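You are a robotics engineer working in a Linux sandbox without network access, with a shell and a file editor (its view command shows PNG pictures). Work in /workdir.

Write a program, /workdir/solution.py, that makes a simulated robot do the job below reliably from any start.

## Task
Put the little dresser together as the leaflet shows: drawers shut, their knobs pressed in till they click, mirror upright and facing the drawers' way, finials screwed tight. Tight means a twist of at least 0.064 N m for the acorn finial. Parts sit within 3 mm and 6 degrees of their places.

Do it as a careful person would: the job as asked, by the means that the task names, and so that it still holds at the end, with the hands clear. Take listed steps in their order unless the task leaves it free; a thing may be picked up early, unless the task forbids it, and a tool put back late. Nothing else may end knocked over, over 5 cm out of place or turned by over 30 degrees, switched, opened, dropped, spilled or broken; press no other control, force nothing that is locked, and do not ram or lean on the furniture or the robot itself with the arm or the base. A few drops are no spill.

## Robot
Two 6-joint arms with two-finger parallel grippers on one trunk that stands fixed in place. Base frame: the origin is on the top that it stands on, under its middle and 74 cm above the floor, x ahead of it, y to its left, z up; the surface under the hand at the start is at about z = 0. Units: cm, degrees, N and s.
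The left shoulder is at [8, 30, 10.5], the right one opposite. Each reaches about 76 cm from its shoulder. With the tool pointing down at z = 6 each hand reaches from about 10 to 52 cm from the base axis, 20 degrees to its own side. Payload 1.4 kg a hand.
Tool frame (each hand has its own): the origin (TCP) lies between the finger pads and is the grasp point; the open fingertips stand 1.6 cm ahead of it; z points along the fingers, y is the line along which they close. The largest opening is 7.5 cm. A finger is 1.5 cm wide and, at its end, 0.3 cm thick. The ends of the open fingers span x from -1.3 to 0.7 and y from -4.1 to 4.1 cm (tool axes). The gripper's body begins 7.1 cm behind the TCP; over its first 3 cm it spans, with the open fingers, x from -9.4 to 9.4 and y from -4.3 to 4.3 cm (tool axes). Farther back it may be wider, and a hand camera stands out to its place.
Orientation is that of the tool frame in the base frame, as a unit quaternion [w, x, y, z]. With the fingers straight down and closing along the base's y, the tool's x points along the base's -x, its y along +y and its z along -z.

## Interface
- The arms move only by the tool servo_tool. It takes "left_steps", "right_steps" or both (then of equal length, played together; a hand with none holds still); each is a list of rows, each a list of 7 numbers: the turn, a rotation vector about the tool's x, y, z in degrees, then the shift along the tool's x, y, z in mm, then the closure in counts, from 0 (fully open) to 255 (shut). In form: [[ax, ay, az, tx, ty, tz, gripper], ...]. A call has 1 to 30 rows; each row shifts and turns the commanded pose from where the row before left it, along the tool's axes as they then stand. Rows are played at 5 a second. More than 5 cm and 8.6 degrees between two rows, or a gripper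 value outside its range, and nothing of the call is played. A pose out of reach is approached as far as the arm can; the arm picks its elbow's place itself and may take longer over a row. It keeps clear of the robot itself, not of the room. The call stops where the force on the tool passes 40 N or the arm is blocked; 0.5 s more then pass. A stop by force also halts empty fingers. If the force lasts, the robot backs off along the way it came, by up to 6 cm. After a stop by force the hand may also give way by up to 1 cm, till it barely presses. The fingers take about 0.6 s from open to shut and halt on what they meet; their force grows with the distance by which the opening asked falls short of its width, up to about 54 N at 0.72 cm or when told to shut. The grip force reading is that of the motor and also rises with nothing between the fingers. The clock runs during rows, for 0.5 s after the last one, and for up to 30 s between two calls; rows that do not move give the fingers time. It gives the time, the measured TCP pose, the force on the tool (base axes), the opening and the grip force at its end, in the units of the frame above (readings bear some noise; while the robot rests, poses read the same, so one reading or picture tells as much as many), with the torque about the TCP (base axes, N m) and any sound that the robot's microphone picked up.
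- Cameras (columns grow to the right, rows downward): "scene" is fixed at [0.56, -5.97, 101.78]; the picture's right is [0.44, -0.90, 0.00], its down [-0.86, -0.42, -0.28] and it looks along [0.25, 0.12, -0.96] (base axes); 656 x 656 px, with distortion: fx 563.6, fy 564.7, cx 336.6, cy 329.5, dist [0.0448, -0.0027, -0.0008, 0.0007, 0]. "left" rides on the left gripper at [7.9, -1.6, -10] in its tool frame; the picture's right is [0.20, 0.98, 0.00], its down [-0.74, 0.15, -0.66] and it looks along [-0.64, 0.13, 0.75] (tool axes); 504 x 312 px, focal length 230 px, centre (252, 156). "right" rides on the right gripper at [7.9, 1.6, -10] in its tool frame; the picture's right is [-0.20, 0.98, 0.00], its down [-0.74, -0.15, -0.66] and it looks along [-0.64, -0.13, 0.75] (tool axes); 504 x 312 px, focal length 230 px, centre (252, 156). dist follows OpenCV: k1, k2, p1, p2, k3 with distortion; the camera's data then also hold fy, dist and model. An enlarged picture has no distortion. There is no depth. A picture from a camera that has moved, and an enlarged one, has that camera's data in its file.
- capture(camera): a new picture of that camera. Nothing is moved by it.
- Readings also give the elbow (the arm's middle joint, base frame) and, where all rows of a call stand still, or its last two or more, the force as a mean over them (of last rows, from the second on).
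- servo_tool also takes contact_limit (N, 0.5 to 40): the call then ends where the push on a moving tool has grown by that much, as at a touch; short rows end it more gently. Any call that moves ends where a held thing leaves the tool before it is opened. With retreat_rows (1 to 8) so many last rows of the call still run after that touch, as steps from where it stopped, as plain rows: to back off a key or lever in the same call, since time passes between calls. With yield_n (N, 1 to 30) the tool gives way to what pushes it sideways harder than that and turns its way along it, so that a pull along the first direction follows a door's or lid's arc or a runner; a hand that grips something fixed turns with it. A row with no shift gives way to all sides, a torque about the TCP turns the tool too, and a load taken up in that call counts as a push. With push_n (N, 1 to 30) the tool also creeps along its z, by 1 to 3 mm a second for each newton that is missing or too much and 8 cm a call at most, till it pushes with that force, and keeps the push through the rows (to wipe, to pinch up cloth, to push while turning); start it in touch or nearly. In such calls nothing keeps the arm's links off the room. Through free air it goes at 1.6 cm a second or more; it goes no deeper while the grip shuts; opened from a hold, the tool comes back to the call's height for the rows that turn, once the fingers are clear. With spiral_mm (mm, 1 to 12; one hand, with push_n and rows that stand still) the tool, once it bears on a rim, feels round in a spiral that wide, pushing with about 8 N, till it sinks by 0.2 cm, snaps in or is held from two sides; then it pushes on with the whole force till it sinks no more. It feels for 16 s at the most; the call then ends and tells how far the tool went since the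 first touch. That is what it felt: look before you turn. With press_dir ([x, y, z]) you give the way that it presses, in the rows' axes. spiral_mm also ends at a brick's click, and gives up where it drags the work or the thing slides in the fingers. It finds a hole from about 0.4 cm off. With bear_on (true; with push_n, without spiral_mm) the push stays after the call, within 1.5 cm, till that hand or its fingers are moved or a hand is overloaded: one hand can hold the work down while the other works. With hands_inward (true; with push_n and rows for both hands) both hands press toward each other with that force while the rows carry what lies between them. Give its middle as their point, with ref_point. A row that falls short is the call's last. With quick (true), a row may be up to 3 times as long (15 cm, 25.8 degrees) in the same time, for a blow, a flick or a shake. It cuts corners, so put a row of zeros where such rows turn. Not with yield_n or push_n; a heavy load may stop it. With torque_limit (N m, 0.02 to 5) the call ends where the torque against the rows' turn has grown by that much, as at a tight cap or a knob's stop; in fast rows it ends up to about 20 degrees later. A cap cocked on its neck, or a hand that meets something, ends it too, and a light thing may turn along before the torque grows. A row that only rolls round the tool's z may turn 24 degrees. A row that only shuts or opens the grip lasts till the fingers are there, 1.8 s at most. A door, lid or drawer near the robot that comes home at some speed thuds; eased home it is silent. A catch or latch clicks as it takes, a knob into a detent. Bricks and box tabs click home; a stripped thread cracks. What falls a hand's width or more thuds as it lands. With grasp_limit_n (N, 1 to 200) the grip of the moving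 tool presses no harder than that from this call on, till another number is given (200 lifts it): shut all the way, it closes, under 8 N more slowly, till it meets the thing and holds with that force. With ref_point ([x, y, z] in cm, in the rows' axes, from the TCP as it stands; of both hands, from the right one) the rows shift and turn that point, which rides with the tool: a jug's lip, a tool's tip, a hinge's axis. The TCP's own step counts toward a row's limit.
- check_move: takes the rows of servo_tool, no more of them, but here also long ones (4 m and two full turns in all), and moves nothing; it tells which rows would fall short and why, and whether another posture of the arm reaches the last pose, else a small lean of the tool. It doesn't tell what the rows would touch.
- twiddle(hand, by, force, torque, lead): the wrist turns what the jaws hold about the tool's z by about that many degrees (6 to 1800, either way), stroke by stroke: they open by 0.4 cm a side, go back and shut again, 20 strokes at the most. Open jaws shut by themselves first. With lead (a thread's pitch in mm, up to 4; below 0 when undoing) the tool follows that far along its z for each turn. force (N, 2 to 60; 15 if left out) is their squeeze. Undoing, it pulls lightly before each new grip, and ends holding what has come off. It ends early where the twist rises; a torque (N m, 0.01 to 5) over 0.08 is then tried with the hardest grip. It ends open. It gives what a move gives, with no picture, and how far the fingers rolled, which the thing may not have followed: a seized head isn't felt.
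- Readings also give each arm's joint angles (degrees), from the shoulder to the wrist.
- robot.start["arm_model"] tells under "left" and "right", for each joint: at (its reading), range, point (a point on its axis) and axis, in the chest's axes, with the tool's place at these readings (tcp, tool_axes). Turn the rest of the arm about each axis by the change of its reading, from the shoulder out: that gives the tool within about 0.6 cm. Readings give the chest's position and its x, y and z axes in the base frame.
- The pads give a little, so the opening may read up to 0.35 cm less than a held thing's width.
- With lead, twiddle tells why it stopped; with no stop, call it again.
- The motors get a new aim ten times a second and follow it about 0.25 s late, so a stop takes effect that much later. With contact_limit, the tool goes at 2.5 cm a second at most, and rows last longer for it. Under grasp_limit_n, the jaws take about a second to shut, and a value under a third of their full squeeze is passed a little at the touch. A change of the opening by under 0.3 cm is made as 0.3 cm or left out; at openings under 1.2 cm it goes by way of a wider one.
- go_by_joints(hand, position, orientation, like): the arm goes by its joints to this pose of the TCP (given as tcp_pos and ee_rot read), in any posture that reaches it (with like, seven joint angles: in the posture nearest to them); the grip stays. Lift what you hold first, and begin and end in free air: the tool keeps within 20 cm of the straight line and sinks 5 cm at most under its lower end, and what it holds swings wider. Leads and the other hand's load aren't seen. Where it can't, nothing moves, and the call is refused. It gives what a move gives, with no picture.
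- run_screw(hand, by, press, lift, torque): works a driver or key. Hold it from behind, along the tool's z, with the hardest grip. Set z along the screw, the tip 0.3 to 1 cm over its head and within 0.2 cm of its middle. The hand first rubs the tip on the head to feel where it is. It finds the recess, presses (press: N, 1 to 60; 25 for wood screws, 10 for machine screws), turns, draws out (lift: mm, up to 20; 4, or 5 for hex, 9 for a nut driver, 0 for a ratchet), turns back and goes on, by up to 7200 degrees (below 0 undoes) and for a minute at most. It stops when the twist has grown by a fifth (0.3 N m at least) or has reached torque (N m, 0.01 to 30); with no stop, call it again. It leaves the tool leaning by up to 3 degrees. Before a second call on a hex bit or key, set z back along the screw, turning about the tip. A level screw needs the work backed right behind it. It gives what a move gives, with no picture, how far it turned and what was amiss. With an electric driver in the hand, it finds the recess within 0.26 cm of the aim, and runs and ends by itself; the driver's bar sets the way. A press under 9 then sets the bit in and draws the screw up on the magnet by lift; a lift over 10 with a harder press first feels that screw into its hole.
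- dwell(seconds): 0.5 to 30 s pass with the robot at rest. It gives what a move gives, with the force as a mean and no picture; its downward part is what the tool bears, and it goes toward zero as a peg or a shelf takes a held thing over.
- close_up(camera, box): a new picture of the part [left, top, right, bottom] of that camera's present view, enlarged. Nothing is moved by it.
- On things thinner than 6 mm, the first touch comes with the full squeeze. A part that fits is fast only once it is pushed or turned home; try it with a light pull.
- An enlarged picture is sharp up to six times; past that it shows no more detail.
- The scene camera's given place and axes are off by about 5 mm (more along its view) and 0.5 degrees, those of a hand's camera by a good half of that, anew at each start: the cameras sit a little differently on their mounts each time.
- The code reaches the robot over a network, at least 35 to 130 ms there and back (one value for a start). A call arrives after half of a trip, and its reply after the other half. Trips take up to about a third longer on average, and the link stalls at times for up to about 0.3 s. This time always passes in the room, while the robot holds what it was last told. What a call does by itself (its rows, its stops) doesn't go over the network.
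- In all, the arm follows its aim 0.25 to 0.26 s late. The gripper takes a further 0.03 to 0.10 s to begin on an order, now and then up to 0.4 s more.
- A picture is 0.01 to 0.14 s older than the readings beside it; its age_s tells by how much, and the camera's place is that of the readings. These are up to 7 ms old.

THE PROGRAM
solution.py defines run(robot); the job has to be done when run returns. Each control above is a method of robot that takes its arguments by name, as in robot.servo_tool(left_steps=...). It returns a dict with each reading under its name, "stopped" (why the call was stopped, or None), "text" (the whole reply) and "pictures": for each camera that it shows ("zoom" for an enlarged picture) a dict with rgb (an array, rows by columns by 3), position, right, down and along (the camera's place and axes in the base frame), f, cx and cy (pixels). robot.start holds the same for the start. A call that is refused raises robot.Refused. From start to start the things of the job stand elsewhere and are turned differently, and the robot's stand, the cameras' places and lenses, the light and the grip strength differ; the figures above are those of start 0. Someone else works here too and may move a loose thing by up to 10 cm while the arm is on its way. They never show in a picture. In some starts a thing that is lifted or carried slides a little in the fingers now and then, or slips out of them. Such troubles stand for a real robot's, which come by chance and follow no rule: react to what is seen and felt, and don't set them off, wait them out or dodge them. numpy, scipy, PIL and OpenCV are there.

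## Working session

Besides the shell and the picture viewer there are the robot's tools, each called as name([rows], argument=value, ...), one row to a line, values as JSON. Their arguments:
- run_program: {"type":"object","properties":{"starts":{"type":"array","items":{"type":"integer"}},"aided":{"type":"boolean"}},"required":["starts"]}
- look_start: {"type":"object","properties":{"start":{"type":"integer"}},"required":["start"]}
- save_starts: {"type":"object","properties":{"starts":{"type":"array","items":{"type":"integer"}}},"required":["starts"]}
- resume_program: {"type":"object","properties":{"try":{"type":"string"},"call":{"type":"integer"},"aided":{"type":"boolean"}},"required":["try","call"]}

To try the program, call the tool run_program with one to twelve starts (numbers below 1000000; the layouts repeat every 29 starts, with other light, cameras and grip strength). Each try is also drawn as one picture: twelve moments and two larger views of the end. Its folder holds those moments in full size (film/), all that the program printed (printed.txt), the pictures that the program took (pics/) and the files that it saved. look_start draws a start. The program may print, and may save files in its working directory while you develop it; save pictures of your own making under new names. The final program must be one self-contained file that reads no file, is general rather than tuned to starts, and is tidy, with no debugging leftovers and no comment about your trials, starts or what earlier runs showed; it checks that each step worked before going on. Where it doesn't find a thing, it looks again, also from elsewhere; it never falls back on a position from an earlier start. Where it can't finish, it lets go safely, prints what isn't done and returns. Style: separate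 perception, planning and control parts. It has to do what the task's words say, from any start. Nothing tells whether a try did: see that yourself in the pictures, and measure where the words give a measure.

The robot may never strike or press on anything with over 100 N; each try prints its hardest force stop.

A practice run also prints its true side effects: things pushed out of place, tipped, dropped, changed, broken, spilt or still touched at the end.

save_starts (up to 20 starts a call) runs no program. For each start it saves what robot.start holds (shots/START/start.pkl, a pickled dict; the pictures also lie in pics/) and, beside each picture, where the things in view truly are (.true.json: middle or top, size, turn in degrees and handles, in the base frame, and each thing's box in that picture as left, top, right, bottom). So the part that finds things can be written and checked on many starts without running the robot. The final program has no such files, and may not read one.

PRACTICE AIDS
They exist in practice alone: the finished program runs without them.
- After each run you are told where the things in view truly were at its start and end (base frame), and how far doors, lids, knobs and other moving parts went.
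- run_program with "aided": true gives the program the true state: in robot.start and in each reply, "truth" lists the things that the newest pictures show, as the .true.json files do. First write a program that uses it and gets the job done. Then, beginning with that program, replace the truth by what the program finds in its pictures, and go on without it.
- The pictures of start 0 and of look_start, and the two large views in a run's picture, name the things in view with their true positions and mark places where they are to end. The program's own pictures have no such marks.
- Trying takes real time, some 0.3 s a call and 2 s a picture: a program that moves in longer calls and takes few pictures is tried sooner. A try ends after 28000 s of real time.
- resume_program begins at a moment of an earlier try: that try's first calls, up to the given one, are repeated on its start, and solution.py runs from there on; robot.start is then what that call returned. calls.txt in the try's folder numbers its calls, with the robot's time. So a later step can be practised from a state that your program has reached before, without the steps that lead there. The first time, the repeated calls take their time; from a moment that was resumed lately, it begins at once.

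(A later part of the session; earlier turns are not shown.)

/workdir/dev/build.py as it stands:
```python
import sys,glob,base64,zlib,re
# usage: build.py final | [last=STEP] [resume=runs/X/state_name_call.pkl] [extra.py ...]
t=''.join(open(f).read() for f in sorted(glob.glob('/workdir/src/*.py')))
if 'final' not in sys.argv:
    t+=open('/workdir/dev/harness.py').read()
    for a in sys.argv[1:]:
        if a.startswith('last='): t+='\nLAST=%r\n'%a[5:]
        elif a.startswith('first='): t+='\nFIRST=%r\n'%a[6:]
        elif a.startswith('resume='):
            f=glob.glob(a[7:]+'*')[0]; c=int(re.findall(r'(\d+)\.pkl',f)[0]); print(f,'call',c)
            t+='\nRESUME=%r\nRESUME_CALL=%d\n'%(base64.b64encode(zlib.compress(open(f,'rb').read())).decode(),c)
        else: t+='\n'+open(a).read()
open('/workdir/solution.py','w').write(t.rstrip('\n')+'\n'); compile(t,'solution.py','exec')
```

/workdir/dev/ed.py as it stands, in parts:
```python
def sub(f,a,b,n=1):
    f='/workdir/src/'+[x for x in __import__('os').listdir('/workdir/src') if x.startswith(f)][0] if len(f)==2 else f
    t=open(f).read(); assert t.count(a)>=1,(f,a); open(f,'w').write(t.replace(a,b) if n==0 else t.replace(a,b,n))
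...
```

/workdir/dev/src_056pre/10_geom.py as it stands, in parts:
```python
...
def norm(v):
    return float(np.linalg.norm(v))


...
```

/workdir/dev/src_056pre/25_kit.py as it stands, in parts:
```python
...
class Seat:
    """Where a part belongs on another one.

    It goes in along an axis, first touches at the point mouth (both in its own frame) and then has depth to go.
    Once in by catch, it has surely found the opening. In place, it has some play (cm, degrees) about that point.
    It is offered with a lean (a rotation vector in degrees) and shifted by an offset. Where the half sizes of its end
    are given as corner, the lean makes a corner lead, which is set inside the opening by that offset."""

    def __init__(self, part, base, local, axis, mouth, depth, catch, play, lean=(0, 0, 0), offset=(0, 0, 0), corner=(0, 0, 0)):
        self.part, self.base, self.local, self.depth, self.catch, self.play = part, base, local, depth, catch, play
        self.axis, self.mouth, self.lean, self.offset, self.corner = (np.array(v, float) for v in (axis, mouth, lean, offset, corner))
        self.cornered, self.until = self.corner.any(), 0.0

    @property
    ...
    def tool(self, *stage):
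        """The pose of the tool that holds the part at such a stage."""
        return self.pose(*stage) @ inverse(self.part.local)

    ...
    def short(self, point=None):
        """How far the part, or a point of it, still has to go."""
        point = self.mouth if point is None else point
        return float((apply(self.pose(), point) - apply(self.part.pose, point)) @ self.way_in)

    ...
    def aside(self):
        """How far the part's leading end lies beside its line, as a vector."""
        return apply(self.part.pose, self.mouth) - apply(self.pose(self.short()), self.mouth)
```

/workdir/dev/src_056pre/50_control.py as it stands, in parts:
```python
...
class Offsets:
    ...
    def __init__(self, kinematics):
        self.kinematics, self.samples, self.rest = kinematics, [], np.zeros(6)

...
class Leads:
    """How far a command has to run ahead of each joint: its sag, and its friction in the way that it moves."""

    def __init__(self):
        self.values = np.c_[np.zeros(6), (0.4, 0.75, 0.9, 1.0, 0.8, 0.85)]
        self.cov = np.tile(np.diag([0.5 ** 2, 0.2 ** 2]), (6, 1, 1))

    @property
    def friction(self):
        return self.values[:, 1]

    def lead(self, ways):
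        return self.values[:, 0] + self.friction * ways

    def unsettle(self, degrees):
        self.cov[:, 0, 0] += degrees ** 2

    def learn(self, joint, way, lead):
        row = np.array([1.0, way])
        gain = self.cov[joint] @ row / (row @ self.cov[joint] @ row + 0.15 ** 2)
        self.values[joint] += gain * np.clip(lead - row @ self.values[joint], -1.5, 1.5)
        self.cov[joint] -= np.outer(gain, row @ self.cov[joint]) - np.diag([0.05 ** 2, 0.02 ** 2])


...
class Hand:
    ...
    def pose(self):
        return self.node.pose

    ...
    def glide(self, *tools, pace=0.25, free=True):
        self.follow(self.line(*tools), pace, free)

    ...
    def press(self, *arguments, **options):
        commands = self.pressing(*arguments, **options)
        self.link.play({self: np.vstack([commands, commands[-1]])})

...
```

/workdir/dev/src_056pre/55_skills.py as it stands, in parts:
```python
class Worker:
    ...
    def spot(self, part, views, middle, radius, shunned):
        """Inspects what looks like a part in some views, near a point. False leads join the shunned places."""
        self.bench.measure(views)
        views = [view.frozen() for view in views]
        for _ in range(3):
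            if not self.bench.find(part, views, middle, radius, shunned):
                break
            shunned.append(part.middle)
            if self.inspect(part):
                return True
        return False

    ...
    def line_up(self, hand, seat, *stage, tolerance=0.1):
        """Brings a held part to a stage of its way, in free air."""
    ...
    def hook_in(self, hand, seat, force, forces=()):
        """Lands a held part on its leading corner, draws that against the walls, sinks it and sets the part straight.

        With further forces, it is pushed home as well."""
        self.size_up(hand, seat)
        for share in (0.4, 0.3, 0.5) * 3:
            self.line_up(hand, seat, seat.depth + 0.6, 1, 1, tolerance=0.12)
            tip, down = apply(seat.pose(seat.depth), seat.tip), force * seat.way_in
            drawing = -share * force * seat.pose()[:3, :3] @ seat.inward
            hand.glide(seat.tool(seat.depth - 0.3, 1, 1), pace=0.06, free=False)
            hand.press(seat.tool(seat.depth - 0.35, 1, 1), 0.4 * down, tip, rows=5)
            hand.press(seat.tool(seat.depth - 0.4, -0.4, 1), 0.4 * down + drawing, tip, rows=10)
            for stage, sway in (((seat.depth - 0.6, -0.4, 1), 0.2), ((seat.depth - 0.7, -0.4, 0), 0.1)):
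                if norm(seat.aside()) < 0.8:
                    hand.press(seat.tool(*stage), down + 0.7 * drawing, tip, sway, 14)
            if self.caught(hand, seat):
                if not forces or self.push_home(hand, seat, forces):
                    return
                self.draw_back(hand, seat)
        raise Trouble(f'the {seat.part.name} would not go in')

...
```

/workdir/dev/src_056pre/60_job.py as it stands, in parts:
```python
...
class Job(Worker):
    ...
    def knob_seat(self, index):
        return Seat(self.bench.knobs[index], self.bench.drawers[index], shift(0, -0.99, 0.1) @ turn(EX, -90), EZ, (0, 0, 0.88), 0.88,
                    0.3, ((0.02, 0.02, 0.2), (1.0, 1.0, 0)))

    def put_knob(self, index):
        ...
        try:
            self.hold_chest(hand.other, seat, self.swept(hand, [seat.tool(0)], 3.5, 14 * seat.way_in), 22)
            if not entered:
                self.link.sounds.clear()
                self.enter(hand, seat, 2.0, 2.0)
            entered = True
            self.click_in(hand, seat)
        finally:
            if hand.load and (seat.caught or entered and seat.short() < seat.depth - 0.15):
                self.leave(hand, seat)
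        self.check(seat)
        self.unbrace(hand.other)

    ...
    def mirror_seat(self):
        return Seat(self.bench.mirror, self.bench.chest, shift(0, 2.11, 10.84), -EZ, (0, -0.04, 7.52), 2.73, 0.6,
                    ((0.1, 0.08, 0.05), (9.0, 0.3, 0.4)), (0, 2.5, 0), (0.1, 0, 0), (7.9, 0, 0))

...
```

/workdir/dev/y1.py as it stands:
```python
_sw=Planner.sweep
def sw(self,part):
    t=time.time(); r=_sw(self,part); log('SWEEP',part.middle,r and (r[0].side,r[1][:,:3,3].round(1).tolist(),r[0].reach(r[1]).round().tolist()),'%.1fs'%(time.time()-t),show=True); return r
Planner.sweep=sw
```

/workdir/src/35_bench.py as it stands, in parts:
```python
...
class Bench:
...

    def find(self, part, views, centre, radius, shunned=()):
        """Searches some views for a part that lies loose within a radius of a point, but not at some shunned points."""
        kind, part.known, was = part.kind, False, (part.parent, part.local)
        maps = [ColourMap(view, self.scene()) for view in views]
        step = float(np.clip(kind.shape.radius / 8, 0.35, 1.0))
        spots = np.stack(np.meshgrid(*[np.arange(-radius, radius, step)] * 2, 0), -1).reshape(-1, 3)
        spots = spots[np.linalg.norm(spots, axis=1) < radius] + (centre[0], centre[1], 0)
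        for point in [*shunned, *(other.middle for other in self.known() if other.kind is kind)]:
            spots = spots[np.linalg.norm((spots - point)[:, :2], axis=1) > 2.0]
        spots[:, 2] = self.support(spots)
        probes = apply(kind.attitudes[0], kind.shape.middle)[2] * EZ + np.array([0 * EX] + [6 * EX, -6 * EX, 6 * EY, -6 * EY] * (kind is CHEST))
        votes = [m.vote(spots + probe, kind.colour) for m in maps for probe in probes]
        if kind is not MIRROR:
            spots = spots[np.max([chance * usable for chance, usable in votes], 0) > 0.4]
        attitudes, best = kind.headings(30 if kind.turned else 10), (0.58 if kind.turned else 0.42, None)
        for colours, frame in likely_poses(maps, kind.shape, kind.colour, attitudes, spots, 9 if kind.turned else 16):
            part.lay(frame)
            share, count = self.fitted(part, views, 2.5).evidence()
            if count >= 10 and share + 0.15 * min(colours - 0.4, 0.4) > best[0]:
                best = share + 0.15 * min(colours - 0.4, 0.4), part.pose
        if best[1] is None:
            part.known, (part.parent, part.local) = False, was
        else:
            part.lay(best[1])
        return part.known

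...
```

```bash
cd /workdir; awk '/== finial 2/{f=1} /stroke/{if(f)exit} f' runs/055_start230/log.txt | grep -E "press|check|take|TROUBLE|travel" | sed 's/  */ /g; s/\[ /[/g; s/ \]/]/g; s/turned.*//' | cut -c1-110 | head -100
```

```text
[789 1377s] travel right to [33.28 -32.9 8.66] q [-30. 0. 32. -39. 33. -36.] left [0.25 -0.59 0.75 -0.46 -0.02
[791 1377s] take finial right z [0.01 0.11 -0.99] x [0.06 0.99 0.11] depth 1.25 score 6.46
[793 1384s] travel right to [27.78 -33.85 6.16] q [-25. -4. 34. -28. 6. -69.] left [0.29 -0.03 -0.46 -0.22 0.3
[808 1405s] travel right to [35.31 -8.14 27.09] q [42. -30. 38. -89. -12. -2.] left [-0.19 0.42 0.14 -1.09 -0.
[811 1413s] travel left to [31.81 0.2 23.76] q [-54. -17. 25. -73. 3. -32.] left [0.14 -0.26 -0.03 -0.77 0.33 
[815 1413s] check finial in -1.66 tip -1.66 aside [0.05 0.56 0.] turn [-0.2 -0.3 0.3]
[820 1419s] check finial in -0.14 tip -0.14 aside [0.09 0.15 0.] turn [-0. 0.7 -0.1]
[823 1421s] check finial in -0.41 tip -0.41 aside [0.02 0.02 0.] turn [0.1 -0.2 0.3]
[825 1427s] press right [-0. -0. -1.5] (0.1, 14) moved [-0.05 -0.03 -0.01] 
[826 1431s] press right [-0. -0. -1.5] (0.25, 14) moved [-0.03 0.05 0.07] 
[827 1434s] press right [-0. -0. -1.5] (0.45, 14) moved [-0.03 -0.11 -0.07] 
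[829 1434s] check finial in -0.00 tip -0.00 aside [-0.12 -0.16 0.] turn [0.2 -0.4 -0.9]
[830 1442s] travel left to [29.65 -0.93 21.99] q [-72. 6. 2. -27. 63. 102.] left [-0.13 0.26 -0.27 0.28 0.42 1
[834 1442s] check finial in 0.00 tip 0.00 aside [-0.18 -0.03 0.] turn [0.4 -1.3 0.]
[840 1449s] check finial in -0.33 tip -0.33 aside [-0.13 0.07 0.] turn [-0.1 -0.4 0.8]
[845 1454s] check finial in -0.45 tip -0.45 aside [0.03 0.02 0.] turn [-0.1 -0.2 0.4]
[847 1460s] press right [-0. -0. -1.5] (0.1, 14) moved [0. -0.03 -0.] 
[848 1463s] press right [-0. -0. -1.5] (0.25, 14) moved [-0.07 -0.01 0.04] 
[849 1467s] press right [-0. -0. -1.5] (0.45, 14) moved [-0.08 -0.02 -0.02] 
[851 1467s] check finial in 0.00 tip 0.00 aside [0.02 -0.03 0.] turn [0.3 -0.2 -0.3]
[853 1480s] travel left to [41.74 0.13 27.75] q [-37. 20. -36. -28. -9. -9.] left [0.31 -0.25 0.38 -0. -0.46 0
[857 1480s] check finial in -0.01 tip -0.01 aside [0.1 -0.21 0.] turn [0.7 1.2 -1.6]
[864 1488s] check finial in -0.19 tip -0.19 aside [-0.19 0.45 0.] turn [0.1 -0.2 0.]
[869 1493s] check finial in -0.14 tip -0.14 aside [-0.12 0.32 0.] turn [-0. 0.2 0.3]
[871 1499s] press right [-0. -0. -1.5] (0.1, 14) moved [-0.06 -0.03 -0.] 
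[872 1503s] press right [-0. -0. -1.5] (0.25, 14) moved [-0.05 0.04 -0.05] 
[873 1506s] press right [-0. -0. -1.5] (0.45, 14) moved [-0.02 0.05 0.05] 
[875 1506s] check finial in -0.02 tip -0.02 aside [-0.15 0.2 0.] turn [0.1 -0.7 -0.2]
[877 1515s] travel left to [31.83 -0.6 19.04] q [-65. -6. 24. -66. 50. 69.] left [-0.15 0.17 -0.35 -0.27 -0.21
[881 1515s] check finial in -0.01 tip -0.01 aside [-0.14 0.26 0.] turn [-0.2 -1.3 -1.4]
[887 1522s] check finial in -0.35 tip -0.35 aside [0.13 -0. 0.] turn [-0.2 -0.1 -0.1]
[891 1525s] check finial in -0.40 tip -0.40 aside [0.1 -0.25 0.] turn [-0.1 -0.1 -0.]
[893 1531s] press right [-0. -0. -1.5] (0.1, 14) moved [0.04 -0.09 -0.05] 
[894 1535s] press right [-0. -0. -1.5] (0.25, 14) moved [-0.08 -0.01 -0.02] 
[895 1539s] press right [-0. -0. -1.5] (0.45, 14) moved [0.04 -0.11 0.02] 
[897 1539s] check finial in -0.01 tip -0.01 aside [-0.11 -0.15 0.] turn [0. 0.1 -0.8]
[899 1549s] travel left to [36.28 1.24 28.87] q [-30. 4. -12. -40. -41. -30.] left [0.23 -0.79 0.53 -0.39 -0.5
[903 1549s] check finial in -0.01 tip -0.01 aside [-0.09 -0.17 0.] turn [0.3 0.9 -1.]
[908 1555s] check finial in -0.33 tip -0.33 aside [-0.39 0.39 0.] turn [0.3 -0. -0.1]
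[912 1558s] check finial in -0.45 tip -0.45 aside [-0.09 0.47 0.] turn [-0. -0.2 0.2]
[914 1564s] press right [-0. -0. -1.5] (0.1, 14) moved [-0.13 0.04 0.03] 
[915 1568s] press right [-0. -0. -1.5] (0.25, 14) moved [-0.02 -0.05 0.03] 
[916 1572s] press right [-0. -0. -1.5] (0.45, 14) moved [-0.01 0.11 -0.03] 
[918 1572s] check finial in -0.01 tip -0.01 aside [-0.14 0.4 0.] turn [0. -0.5 -0.3]
[921 1588s] travel left to [29.83 -0.91 22.36] q [-72. 5. 2. -26. 63. 102.] left [-0.32 0.22 -0.11 0.73 0.21 -
[925 1588s] check finial in 0.00 tip 0.00 aside [-0.16 0.5 0.] turn [-0.3 -1.6 1.]
[931 1595s] check finial in -0.26 tip -0.26 aside [0.17 -0.17 0.] turn [-0.2 0.4 0.5]
[934 1597s] check finial in -0.37 tip -0.37 aside [0.15 -0.29 0.] turn [-0.3 -0.2 0.4]
[936 1603s] press right [-0. -0. -1.5] (0.1, 14) moved [-0.1 0.09 0.02] 
[937 1607s] press right [-0. -0. -1.5] (0.25, 14) moved [0.02 0.02 0.1] 
[938 1610s] press right [-0. -0. -1.5] (0.45, 14) moved [0.02 -0.02 -0.06] 
[940 1610s] check finial in 0.01 tip 0.01 aside [0.16 -0.44 0.] turn [0.2 0.1 -0.5]
[943 1627s] travel left to [39.94 2.31 31.27] q [-39. -5. -1. -58. -9. -38.] left [-0.14 -0.16 -0.14 -0.18 0.3
[947 1627s] check finial in -0.02 tip -0.02 aside [0.19 -0.56 0.] turn [0.4 0.9 -2.7]
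[953 1635s] check finial in -0.40 tip -0.40 aside [-0.11 0.19 0.] turn [0.2 0.1 0.]
[955 1642s] press right [-0. -0. -1.5] (0.1, 14) moved [-0.01 0. 0.06] 
[956 1646s] press right [-0. -0. -1.5] (0.25, 14) moved [-0.01 0.04 -0.01] 
[957 1649s] press right [-0. -0. -1.5] (0.45, 14) moved [-0.02 0.09 0.05] 
[959 1649s] check finial in -0.02 tip -0.02 aside [-0.2 0.04 0.] turn [0.4 -0.8 -0.4]
[961 1659s] travel left to [29.7 -0.68 22.21] q [-72. 5. 2. -26. 63. 102.] left [-0.18 0.5 -0.58 0.74 0.18 0.6
[965 1659s] check finial in -0.01 tip -0.01 aside [-0.23 0.14 0.] turn [-0. -1.4 1.4]
[971 1667s] check finial in -0.32 tip -0.32 aside [-0.03 -0.11 0.] turn [-0.1 -0.3 0.3]
[973 1673s] press right [-0. -0. -1.5] (0.1, 14) moved [-0.02 0.01 -0.1] 
[974 1677s] press right [-0. -0. -1.5] (0.25, 14) moved [-0. 0.08 0.1] 
[975 1681s] press right [-0. -0. -1.5] (0.45, 14) moved [-0.02 -0.16 -0.01] 
[977 1681s] check finial in -0.01 tip -0.01 aside [0.04 -0.11 0.] turn [0.1 -0.3 -0.2]
[979 1692s] travel left to [36.19 1.5 29.11] q [-30. 4. -12. -40. -41. -30.] left [0.13 -0.44 0.8 -1.11 -0.68 
[983 1692s] check finial in -0.01 tip -0.01 aside [0.09 -0.19 0.] turn [0.4 0.8 -1.7]
[985 1696s] TROUBLE finial 2: the finial would not go in < put_finial enter
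[991 1698s] check finial in -0.63 tip -0.63 aside [-0.02 -0.07 0.] turn [0.7 0.6 -0.6]
[998 1704s] travel right to [36.04 -8.35 27.26] q [30. -28. 36. -86. 13. 2.] left [-0.3 -0.05 0. -0.03 0.78 -0
[1000 1707s] travel left to [28.69 -3.83 25.48] q [-50. -13. 19. -68. -26. -47.] left [-0.47 0.19 0.06 -0.37 0
[1004 1707s] check finial in -2.07 tip -2.07 aside [0.07 0.04 0.] turn [0.1 0.3 -0.3]
[1007 1710s] check finial in -0.35 tip -0.35 aside [-0.01 0.01 0.] turn [0.2 0. 0.5]
[1009 1716s] press right [-0. -0. -1.5] (0.1, 14) moved [-0.04 -0.13 -0.22] 
[1010 1720s] press right [-0. -0.1 -4.] (0.1, 12) moved [0.14 -0.01 0.07] 
[1012 1720s] check finial in 0.39 tip 0.39 aside [-0.03 0.01 0.] turn [0.1 -0.6 0.2]
[1017 1733s] travel left to [27.84 30.19 19.43] q [0. -28. 22. -24. 0. 0.] left [-0.3 0.16 -0.12 0.91 -0.11 0.
[1019 1740s] travel right to [37.31 -8.97 28.43] q [19. 15. -31. -4. 50. 68.] left [0.1 0.52 -0.67 0.24 0.49 -
[1021 1748s] travel left to [30.41 9.43 11.24] q [-32. -16. 38. -52. 1. 91.] left [0.15 -0.2 -0.16 -0.31 0.97 
[1024 1753s] press left [-0. -0. -6.] () moved [0.12 0.05 0.04] 
[1025 1755s] press left [-0. -0. -16.] () moved [0.02 0. -0.17] 
```

```bash
cd /workdir/dev; cat > e71.py <<'E'
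from ed import *
sub('25','''    Once in by catch, it has surely found the opening. In place, it has some play (cm, degrees) about that point.
    It is offered''','''    Once in by catch, and off its line by less than leeway, it has surely found the opening. In place, it has some play
    (cm, degrees) about that point.
    It is offered''')
sub('25','''    def __init__(self, part, base, local, axis, mouth, depth, catch, play, lean=(0, 0, 0), offset=(0, 0, 0), corner=(0, 0, 0)):''',
'''    def __init__(self, part, base, local, axis, mouth, depth, catch, play, lean=(0, 0, 0), offset=(0, 0, 0), corner=(0, 0, 0),
                 leeway=0.5):''')
sub('25','''        self.cornered, self.until = self.corner.any(), 0.0''','''        self.cornered, self.leeway, self.until = self.corner.any(), leeway, 0.0''')
sub('25','''    @property
    def caught(self):
        """Whether the part is so far in that it has surely found its opening."""
        return self.short() < self.depth - self.catch and norm(self.aside()) < 0.5
''','''    @property
    def in_line(self):
        return norm(self.aside() @ self.pose()[:3, :3] / self.leeway) < 1

    @property
    def caught(self):
        """Whether the part is so far in that it has surely found its opening."""
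        return self.short() < self.depth - self.catch and self.in_line
''')
sub('60','''                    0.3, ((0.02, 0.02, 0.2), (1.0, 1.0, 0)))''','''                    0.3, ((0.02, 0.02, 0.2), (1.0, 1.0, 0)), leeway=0.36)''')
sub('60','''(0, 2.5, 0), (0.1, 0, 0), (7.9, 0, 0))''','''(0, 2.5, 0), (0.1, 0, 0), (7.9, 0, 0), (1.0, 0.5, 0.5))''')
sub('60','''            if hand.load and (seat.caught or entered and seat.short() < seat.depth - 0.15):
''','''            held_by_hole = seat.caught or entered and seat.in_line and seat.short() < seat.depth - 0.15
            if hand.load and (seat.part in self.clicked or held_by_hole):
''')
sub('55','''        for share in (0.4, 0.3, 0.5) * 3:
            self.line_up(hand, seat, seat.depth + 0.6, 1, 1, tolerance=0.12)''','''        for share, inset in zip((0.4, 0.3, 0.5) * 3, itertools.cycle((1.0, 1.4))):
            self.line_up(hand, seat, seat.depth + 0.6, inset, 1, tolerance=0.12)''')
sub('55','''            hand.glide(seat.tool(seat.depth - 0.3, 1, 1), pace=0.06, free=False)
            hand.press(seat.tool(seat.depth - 0.35, 1, 1), 0.4 * down, tip, rows=5)''','''            hand.glide(seat.tool(seat.depth - 0.3, inset, 1), pace=0.06, free=False)
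            hand.press(seat.tool(seat.depth - 0.35, inset, 1), 0.4 * down, tip, rows=5)''')
sub('35','''    def find(self, part, views, centre, radius, shunned=()):
        """Searches some views for a part that lies loose within a radius of a point, but not at some shunned points."""''','''    def find(self, part, views, centre, radius, shunned=(), lenience=0.0):
        """Searches some views for a part that lies loose within a radius of a point, but not at some shunned points."""''')
sub('35','''(0.58 if kind.turned else 0.42, None)''','''((0.58 if kind.turned else 0.42) - lenience, None)''')
sub('55','''            if not self.bench.find(part, views, middle, radius, shunned):''','''            if not self.bench.find(part, views, middle, radius, shunned, lenience=0.05):''')
E
python3 e71.py; cat mk.sh; cat ../src/00_head.py; cat ../src/50_control.py
```

```text
#!/bin/bash
# mk.sh "extras" starts...
x=$1; shift; a=(); b=(); i=0; for s in "$@"; do if ((i++%2)); then b+=($s); else a+=($s); fi; done
cd /workdir/dev; (python3 mock.py $x ${a[@]} > /tmp/a.txt 2>&1 & python3 mock.py $x ${b[@]} > /tmp/b.txt 2>&1; wait)
cat /tmp/a.txt /tmp/b.txt | sed 's/\[[0-9]* [0-9]*s\] TIGHT [a-z]* \(0.[0-3]\|-0.[0-2]\) .*//' | tr -d '\n' | sed 's/wall [0-9]*/\n/g; s/  */ /g; s/\[ /[/g; s/ \]/]/g' | tr -d "'" | cut -c1-${W:-700}
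"""Assembles the little dresser with two arms.

The file has five parts: geometry (shapes of the kit and of the robot), perception (fitting those shapes to
pictures), planning (kinematics, clearances, paths), control (moving a soft arm exactly) and the job itself.
Lengths are in cm and angles in degrees unless a name says otherwise. Poses are 4 x 4 matrices.
"""
import contextlib
import copy
import functools
import itertools
import re

import cv2
import numpy as np
from scipy.linalg import block_diag
from scipy.spatial.transform import Rotation



# ======================================================================================================
# Control: moving soft arms exactly
# ======================================================================================================


class Trouble(Exception):
    """A step did not work."""


class Barred(Trouble):
    """There is no free way for an arm."""


class Blocked(Trouble):
    """The robot has cut a move short."""


class Guarded(Blocked):
    """The robot has cut a move short to keep clear of itself."""


class Offsets:
    """How far the true joint angles lie from their readings, in a state of posture, travel and push.

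    A Gaussian process with shares for the joints' zeros, the arm's footing, bending, play and give under load."""

    ZEROS, BENDING, PLAY, GIVE = np.array([1.5, 1.5, 1.5, 1.5, 1.5, 2.0]), 0.33, 0.13, 0.07
    FOOTING = np.r_[0.5, 0.5, 0.5, np.radians([0.5, 0.5, 0.5])]

    def __init__(self, kinematics):
        self.kinematics, self.samples, self.rest = kinematics, [], np.zeros(6)

    def state(self, joints, travel, push):
        """Rows of joint values: the three given, then what each error of the footing amounts to."""
        lever = pose(self.kinematics.points[0] - self.kinematics.forward(joints)[:3, 3])
        footing = np.linalg.lstsq(self.kinematics.jacobian(joints), twist_matrix(lever) * self.FOOTING, rcond=1e-3)[0]
        return np.vstack([joints, travel, push, footing.T])

    def _kernel(self, a, b):
        apart = a[:, None, :3] - b[None, :, :3]
        near = np.exp(-0.5 * np.sum((apart[:, :, 0] / (35, 30, 30, 35, 35, 70)) ** 2, 2))
        values = self.ZEROS ** 2 + self.BENDING ** 2 * near[..., None] + self.PLAY ** 2 * np.exp(-np.abs(apart[:, :, 1]) / 1.5)
        values += self.GIVE ** 2 * a[:, None, 2] * b[None, :, 2] * np.exp(-np.abs(apart[:, :, 2]) / 6)
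        blocks = np.einsum('abi,ij->aibj', values, np.eye(6)) + np.einsum('aki,bkj->aibj', a[:, 3:], b[:, 3:])
        return blocks.reshape(6 * len(a), 6 * len(b))

    def predict(self, state):
        mean, prior = self.rest - self.GIVE * state[2], self._kernel(state[None], state[None])
        if not self.samples:
            return mean, prior
        cross = self._kernel(state[None], self.states)
        return mean + cross @ self.weights, prior - cross @ self.precision @ cross.T

    def at(self, tools):
        """The shares of the zeros and the footing, at true poses of the tool."""
        if not self.samples:
            return np.zeros(np.shape(tools)[:-2] + (6,))
        weights, solve = self.weights.reshape(-1, 6), self.kinematics.solve
        error = self.FOOTING * np.einsum('bkj,bj->k', self.states[:, 3:], weights)
        undoing = turn_about(self.kinematics.points[0], error[3:], -np.degrees(norm(error[3:]))) @ pose(-error[:3])
        footing = np.nan_to_num(wrap(solve(tools) - solve(undoing @ tools)))
        return self.rest + self.ZEROS ** 2 * weights.sum(0) + np.clip(footing, -12, 12)

    def learn(self, state, before, after):
        """Keeps what a picture added, given the mean and covariance before and after it."""
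        (mean, cov), (new_mean, new_cov) = before, after
        information = np.linalg.inv(new_cov) - np.linalg.inv(cov)
        pull = np.linalg.solve(new_cov, new_mean) - np.linalg.solve(cov, mean) + information @ (self.GIVE * state[2])
        fading = np.linalg.inv(np.eye(6) + information * 0.03 ** 2)
        information, pull = fading @ information, fading @ pull
        if self.samples and norm(self.samples[-1][0][:3] - state[:3]) < 0.3:
            _, earlier, earlier_pull = self.samples.pop()
            information, pull = information + earlier, pull + earlier_pull
        self.samples.append((state, information, pull))
        if len(self.samples) > 30:
            postures = np.array([sample[0][0] for sample in self.samples])
            self.samples.pop(int(np.argmin([np.abs(postures[i + 1:] - postures[i]).max(1).min() for i in range(26)])))
        if self._weigh() > 50 and len(self.samples) <= 8:
            self.samples, self.rest = self.samples[-1:], np.zeros(6)
            self._weigh()
        self.rest = self.rest + new_mean - self.predict(state)[0]

    def _weigh(self):
        """Solves for the weights of the samples. Returns how badly the last one agrees with the others (chi square)."""
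        self.states, information = np.array([s[0] for s in self.samples]), block_diag(*[s[1] for s in self.samples])
        gain = np.linalg.inv(np.eye(len(information)) + information @ self._kernel(self.states, self.states))
        self.weights, self.precision = gain @ np.concatenate([s[2] for s in self.samples]), gain @ information
        return self.weights[-6:] @ np.linalg.lstsq(self.precision[-6:, -6:], self.weights[-6:], rcond=1e-6)[0]


class Leads:
    """How far a command has to run ahead of each joint: its sag, and its friction in the way that it moves."""

    def __init__(self):
        self.values = np.c_[np.zeros(6), (0.4, 0.75, 0.9, 1.0, 0.8, 0.85)]
        self.cov = np.tile(np.diag([0.5 ** 2, 0.2 ** 2]), (6, 1, 1))

    @property
    def friction(self):
        return self.values[:, 1]

    def lead(self, ways):
        return self.values[:, 0] + self.friction * ways

    def unsettle(self, degrees):
        self.cov[:, 0, 0] += degrees ** 2

    def learn(self, joint, way, lead):
        row = np.array([1.0, way])
        gain = self.cov[joint] @ row / (row @ self.cov[joint] @ row + 0.15 ** 2)
        self.values[joint] += gain * np.clip(lead - row @ self.values[joint], -1.5, 1.5)
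        self.cov[joint] -= np.outer(gain, row @ self.cov[joint]) - np.diag([0.05 ** 2, 0.02 ** 2])


class Link:
    """The robot's calls. Every reply brings both hands up to date."""

    def __init__(self, robot):
        self.robot, self.sounds = robot, []
        self.left, self.right = self.hands = [Hand(self, side, robot.start) for side in ('left', 'right')]

    def call(self, name, **arguments):
        try:
            reply = getattr(self.robot, name)(**arguments)
        except self.robot.Refused as refusal:
            raise Trouble(f'{name} was refused: {refusal}') from refusal
        for hand in self.hands:
            hand.read(reply)
        self.sounds += re.findall(r'\w+', str(reply.get('heard') or '').lower())
        return reply

    def heard(self, *words):
        return any(word in self.sounds for word in words)

    def picture(self, camera, box=None):
        if box is None:
            return self.call('capture', camera=camera)['pictures'][camera]
        return self.call('close_up', camera=camera, box=[float(side) for side in box])['pictures']['zoom']

    def play(self, commands, **options):
        """Plays lists of commanded postures, one for each hand that moves."""
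        aims = {hand: hand.aims(postures) for hand, postures in commands.items()}
        count = max(len(poses) for poses in aims.values())
        for start in range(0, count - 1, 30):
            chunks = {hand: (poses + poses[-1:] * count)[start:min(start + 31, count)] for hand, poses in aims.items()}
            reply = self.call('servo_tool', **{hand.side + '_steps': hand.rows(poses) for hand, poses in chunks.items()}, **options)
            short = re.search(r'row (\d+): ([^;]*); short by ([\d.]+) cm and ([\d.]+) deg', str(reply.get('text', '')))
            for hand, poses in chunks.items():
                hand.command = poses[-1]
                hand.locate()
                if reply.get('stopped'):
                    hand.aim_anew(hand.kinematics.forward(hand.joints))
                elif short and 'meet' in short[2]:
                    ends = poses[int(short[1]) - 1:int(short[1]) + 1]
                    missing = np.max(np.array(short.groups()[2:], float) / np.maximum(distance(*ends), 1e-3))
                    hand.aim_anew(blend(*ends, 1 - min(missing, 1)))
                elif short:
                    hand.aim_anew(hand.command if np.abs(hand.push).max() < 5 else hand.kinematics.forward(hand.joints))
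            if reply.get('stopped'):
                raise Blocked(f'a move was stopped: {reply["stopped"]}')
            if short and ('meet' in short[2] or float(short[3]) > 1):
                raise Guarded(f'a move was cut short: {short[2]}')


class Hand:
    """One arm. Postures and poses that it is given are true ones; it allows for its offsets, sag and friction."""

    def __init__(self, link, side, start):
        self.link, self.side = link, side
        self.kinematics = Kinematics(start['arm_model'][side], np.array(start['chest position']))
        self.offsets, self.leads, self.travel, self.closure = Offsets(self.kinematics), Leads(), np.zeros(6), 0
        self.joints = self.kinematics.from_readings(start[side + '_joint angles'])
        self.node, self.gap, self.load = Node(side + ' hand'), None, None
        self.command, self.bracing, self.bent = self.kinematics.forward(self.joints), None, np.zeros(6)
        self.read(start)
        self.camera = Camera(side + ' camera', inverse(self.command) @ camera_pose(start['pictures'][side]), parent=self.node)
        self.camera.doubt(0.2, 0.3)
        self.body = Body(self.kinematics, self.camera.local[1, 3])

    @property
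    def other(self):
        return self.link.right if self is self.link.left else self.link.left

    @property
    def pose(self):
        return self.node.pose

    @property
    def posture(self):
        return self.joints + self.offset

    def read(self, reply):
        if self.side + '_joint angles' not in reply:
            return
        joints = self.kinematics.from_readings(reply[self.side + '_joint angles'])
        gap = float(reply[self.side + '_finger_gap'])
        if gap != self.gap:
            self.gap, self.node.shape = gap, finger_shape(gap)
        self.travel = self.travel + np.abs(joints - self.joints)
        self.joints = joints
        self.locate()

    @property
    def push(self):
        """By how much each joint's command leads beyond what friction explains."""
        lead = np.nan_to_num(self.kinematics.solve(self.command) - self.joints - self.leads.lead(0))
        return lead - np.clip(lead, -self.leads.friction, self.leads.friction)

    @property
    def held_back(self):
        """Whether the tool trails its command by more than it does in free air."""
        lag = self.kinematics.jacobian(self.posture) @ self.push
        return np.abs(self.push).max() > 3.5 and (norm(lag[:3]) > 2.0 or norm(lag[3:]) > np.radians(3.5))

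    @property
    def state(self):
        return self.offsets.state(self.joints, self.travel, self.push)

    def locate(self, doubt=1.0):
        """Sets its node to where the readings and the offsets put it, with so many times the usual doubt."""
        self.offset, cov = self.offsets.predict(self.state)
        self.node.local, self.offset_cov = self.kinematics.forward(self.posture), doubt ** 2 * cov
        jacobian = self._tool_jacobian()
        self.node.cov = jacobian @ self.offset_cov @ jacobian.T

    def start_afresh(self, cm):
        """Forgets its offsets, and takes the tool's place, though not its attitude, to be as read within some cm."""
        self.offsets = Offsets(self.kinematics)
        self.locate()
        self.learn(np.linalg.inv(np.linalg.inv(self.node.cov) + np.diag([cm ** -2] * 3 + [0] * 3)))

    def _tool_jacobian(self):
        axes = self.pose[:3, :3].T
        return block_diag(axes, axes) @ self.kinematics.jacobian(self.posture)

    def learn(self, cov):
        """Takes in the pose that a fit has given the hand's node."""
        back = np.linalg.inv(self._tool_jacobian())
        step = wrap(self.kinematics.solve(self.pose) - self.posture)
        if not np.abs(step).max() < 15:
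            step = back @ difference(self.kinematics.forward(self.posture), self.pose)
        self.offsets.learn(self.state, (self.offset, self.offset_cov), (self.offset + step, back @ cov @ back.T))
        self.locate()

    def reach(self, tool):
        """The posture for a pose of the tool, or the nearest that the joints allow; likewise for a list of poses."""
        tools = np.reshape(tool, (-1, 4, 4))
        return self.kinematics.nearest(tools, self.offsets.at(tools)).reshape(np.shape(tool)[:-2] + (6,))

    def slack(self, tools):
        """Degrees left to the nearest joint limit at some poses of the tool."""
        joints = self.kinematics.solve(tools)
        return np.fmin(self.kinematics.slack(joints - self.offsets.at(tools)), joints[..., 2] - ELBOW_RANGE[0] + 2)

    def spheres(self):
        """The arm with the gripper's body, and the fingers."""
        arm, gripper, fingers, _ = self.body.spheres(self.posture[None], self.gap)
        return np.vstack([arm[0], gripper[0]]), fingers[0]

    def as_read(self):
        """The spheres that the robot guards: where it takes the arm to be, and where that is commanded."""
        postures = np.array([self.joints] + [self.kinematics.solve(self.command)] * bool(self.push.any()))
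        return self.body.guarded(postures, self.gap).reshape(-1, 4)

    def bulk(self):
        """Spheres that fill all of it, with its load."""
        arm, fingers = self.spheres()
        load = moved_beads(self.load.pose[None], self.load.kind.beads)[0, ::3] if self.load else np.zeros((0, 4))
        return np.vstack([arm, fingers[::2], load])

    def aims(self, postures):
        """Commanded poses, from the present one through some postures, at most a row apart."""
        aims, stops = [self.command], self.kinematics.stops
        for goal in self.kinematics.forward(np.clip(np.atleast_2d(postures), stops[:, 0] + 0.3, stops[:, 1] - 0.3)):
            cm, degrees = distance(aims[-1], goal)
            aims += [blend(aims[-1], goal, share) for share in np.linspace(0, 1, int(max(cm / 4.8, degrees / 8.4)) + 2)[1:]]
        return aims

    def rows(self, aims):
        steps = [difference(a, b) for a, b in zip(aims, aims[1:])]
        return [np.r_[np.degrees(step[3:]), 10 * step[:3]].tolist() + [self.closure] for step in steps]

    def aim_anew(self, command):
        """Gives the command as a whole pose, for the robot has changed it on the way."""
        self.command = command
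        self.locate()
        self.leads.unsettle(1.0)
        orientation = np.roll(Rotation.from_matrix(command[:3, :3]).as_quat(), 1)
        with contextlib.suppress(Trouble):
            self.link.call('go_by_joints', hand=self.side, position=command[:3, 3].tolist(), orientation=orientation.tolist())

    def bending(self, force, point):
        """The lead of each joint that makes the tool press with a force at a point (base frame)."""
        return self.kinematics.bending(self.posture, force, apply(inverse(self.pose), point))[0]

    def commands(self, postures):
        """Commands that make the joints pass through true postures, and the way that each joint moves."""
        shares = np.linspace(0, 1, len(postures))[:, None]
        moved = np.abs(np.diff(np.vstack([self.posture, postures]), axis=0)).sum(0)
        offsets = self.offsets.at(self.kinematics.forward(postures)) + self.offset - self.offsets.at(self.pose)
        final = self.offsets.predict(self.offsets.state(postures[-1] - offsets[-1], self.travel + moved, self.push))[0]
        aims = postures - offsets - shares * (final - offsets[-1])
        padded = np.vstack([self.joints, aims, aims[-1]])
        ways = np.clip((padded[2:] - padded[:-2]) / 0.02, -1, 1) * (moved > 0.1)
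        ways[-1] = ways[max(len(ways) - 2, 0)]
        staying = np.clip(self.kinematics.solve(self.command), *(self.joints + self.leads.lead(way) for way in (-0.6, 0.6)))
        return np.where(moved > 0.1, aims + self.leads.lead(ways), staying), ways

    def follow(self, way, pace=1.0, free=True):
        """Goes along a list of postures. A move through free air also teaches the leads."""
        postures = paced(self.kinematics, np.vstack([self.posture, way]), pace)
        commands, ways = self.commands(postures)
        start, wanted, self.bent = self.joints, postures[-1] - self.posture, np.zeros(6)
        self.link.play({self: np.vstack([commands, commands[-1]])})
        if free and self.held_back:
            self.aim_anew(self.kinematics.forward(self.joints + self.leads.lead(0)))
            raise Blocked(f'something holds the {self.side} arm back')
        if free:
            self.leads.unsettle(min(0.4, 0.1 + 0.01 * norm(self.joints - start)))
            steady = np.all(ways[-4:] * ways[-1] > 0.5, 0) & (np.abs(wanted) > 0.1)
            for joint in np.flatnonzero(steady):
                self.leads.learn(joint, np.sign(ways[-1, joint]), commands[-1, joint] - self.joints[joint])

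    def line(self, *tools):
        """Postures along straight lines through tool poses."""
        line = [self.pose]
        for tool in tools:
            cm, degrees = distance(line[-1], tool)
            line += [blend(line[-1], tool, share) for share in np.linspace(0, 1, int(max(cm, degrees / 4)) + 2)[1:]]
        way = self.reach(line[1:])
        if not np.isfinite(way).all() or distance(self.kinematics.forward(way[-1]), tools[-1])[0] > 1.5:
            raise Trouble('a pose is out of reach')
        return way

    def glide(self, *tools, pace=0.25, free=True):
        self.follow(self.line(*tools), pace, free)

    def settle(self, tool, point=None, tolerance=0.08, tries=4):
        """Glides to a pose, and again while a point that rides with the tool (base frame, as it will lie) is off."""
        local = np.zeros(3) if point is None else apply(inverse(tool), point)
        for _ in range(tries):
            if norm(apply(self.pose, local) - apply(tool, local)) < tolerance and distance(self.pose, tool)[1] < 1.2:
                break
            self.glide(tool)

    def pressing(self, tool, force, point, sway=0.0, rows=8):
        """Commands that go to a pose while the push at a point grows to a force. Sway circles it sideways."""
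        shares = np.linspace(0, 1, rows + 1)[1:]
        across = unit(np.cross(force, (0.8, 0.1, 0.6)))
        angles, radii = np.arange(rows) * np.radians(55), sway * np.minimum(np.minimum(3 * shares, 6 * (1 - shares)), 1)
        circle = radii[:, None] * (np.outer(np.cos(angles), across) + np.outer(np.sin(angles), np.cross(unit(force), across)))
        tools = [pose(aside) @ blend(self.pose, tool, min(2 * share, 1)) for aside, share in zip(circle, shares)]
        before, self.bent = self.bent, self.bending(force, point)
        return self.commands(self.reach(tools))[0] + before + np.outer(shares, self.bent - before)

    def press(self, *arguments, **options):
        commands = self.pressing(*arguments, **options)
        self.link.play({self: np.vstack([commands, commands[-1]])})

    def easing(self):
        """Commands that take the push off every joint."""
        now, slack, self.bent = self.kinematics.solve(self.command), self.joints + self.leads.lead(0), np.zeros(6)
        return np.linspace(now, slack, int(np.abs(slack - now).max() / 2.5) + 3)[1:]

    def relax(self):
        self.link.play({self: self.easing()})

    def set_gap(self, gap, force=None):
        """Opens or shuts the fingers, pressing no harder than force."""
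        self.closure = int(np.clip(round((1 - (gap + 0.04) / OPEN) * 255), 0, 255)) if gap > 0 else 255
        options = {} if force is None else {'grasp_limit_n': force}
        self.link.play({self: [self.kinematics.solve(self.command)] * 2}, **options)
```

```bash
cd /workdir/dev; W=250 ./mk.sh "y1.py" 0 3 5 208 22 24; cd ..; python3 dev/build.py; cp -r src dev/src_056; for d in runs/055*; do rm -f $d/p*.png $d/m*.pkl $d/state_*.pkl; done; for d in runs/0[0-4]* runs/05[0-4]*; do rm -rf $d/pics $d/film; done; du -sh runs
```

```text
S0 [73 160s] MOVE knob left [[-32.0, 0.0], [1.0, -12.0]][115 261s] MOVE knob left [[-32.0, -8.0], [0.0, -13.0]][419 1050s] end pics 167 cpu 20 
S5 [100 223s] MOVE knob left [[-32.0, -8.0], [-32.0, 1.0]][245 587s] MOVE finial right [[29.0, -16.0], [0.0, -11.0]][415 1027s] end pics 167 cpu 22 
S22 [100 227s] MOVE knob left [[-32.0, -8.0], [-32.0, 1.0]][251 607s] TIGHT right 0.4 [settle, approach, take][400 1001s] end pics 164 cpu 18 
S3 [102 241s] MOVE knob left [[-31.0, -8.0], [-31.0, 1.0]][311 772s] MOVE finial right [[39.0, -15.0], [0.0, -11.0]][417 1052s] end pics 167 cpu 26 
S208 [100 224s] MOVE knob left [[-32.0, -8.0], [-32.0, 1.0]][244 586s] MOVE finial right [[29.0, -16.0], [0.0, -11.0]][414 1029s] end pics 167 cpu 22 
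S24 [100 225s] MOVE knob left [[-32.0, -8.0], [-31.0, 1.0]][305 736s] MOVE finial right [[34.0, -34.0], [0.0, -14.0]][413 1025s] end pics 167 cpu 23 
1.6G	runs
```

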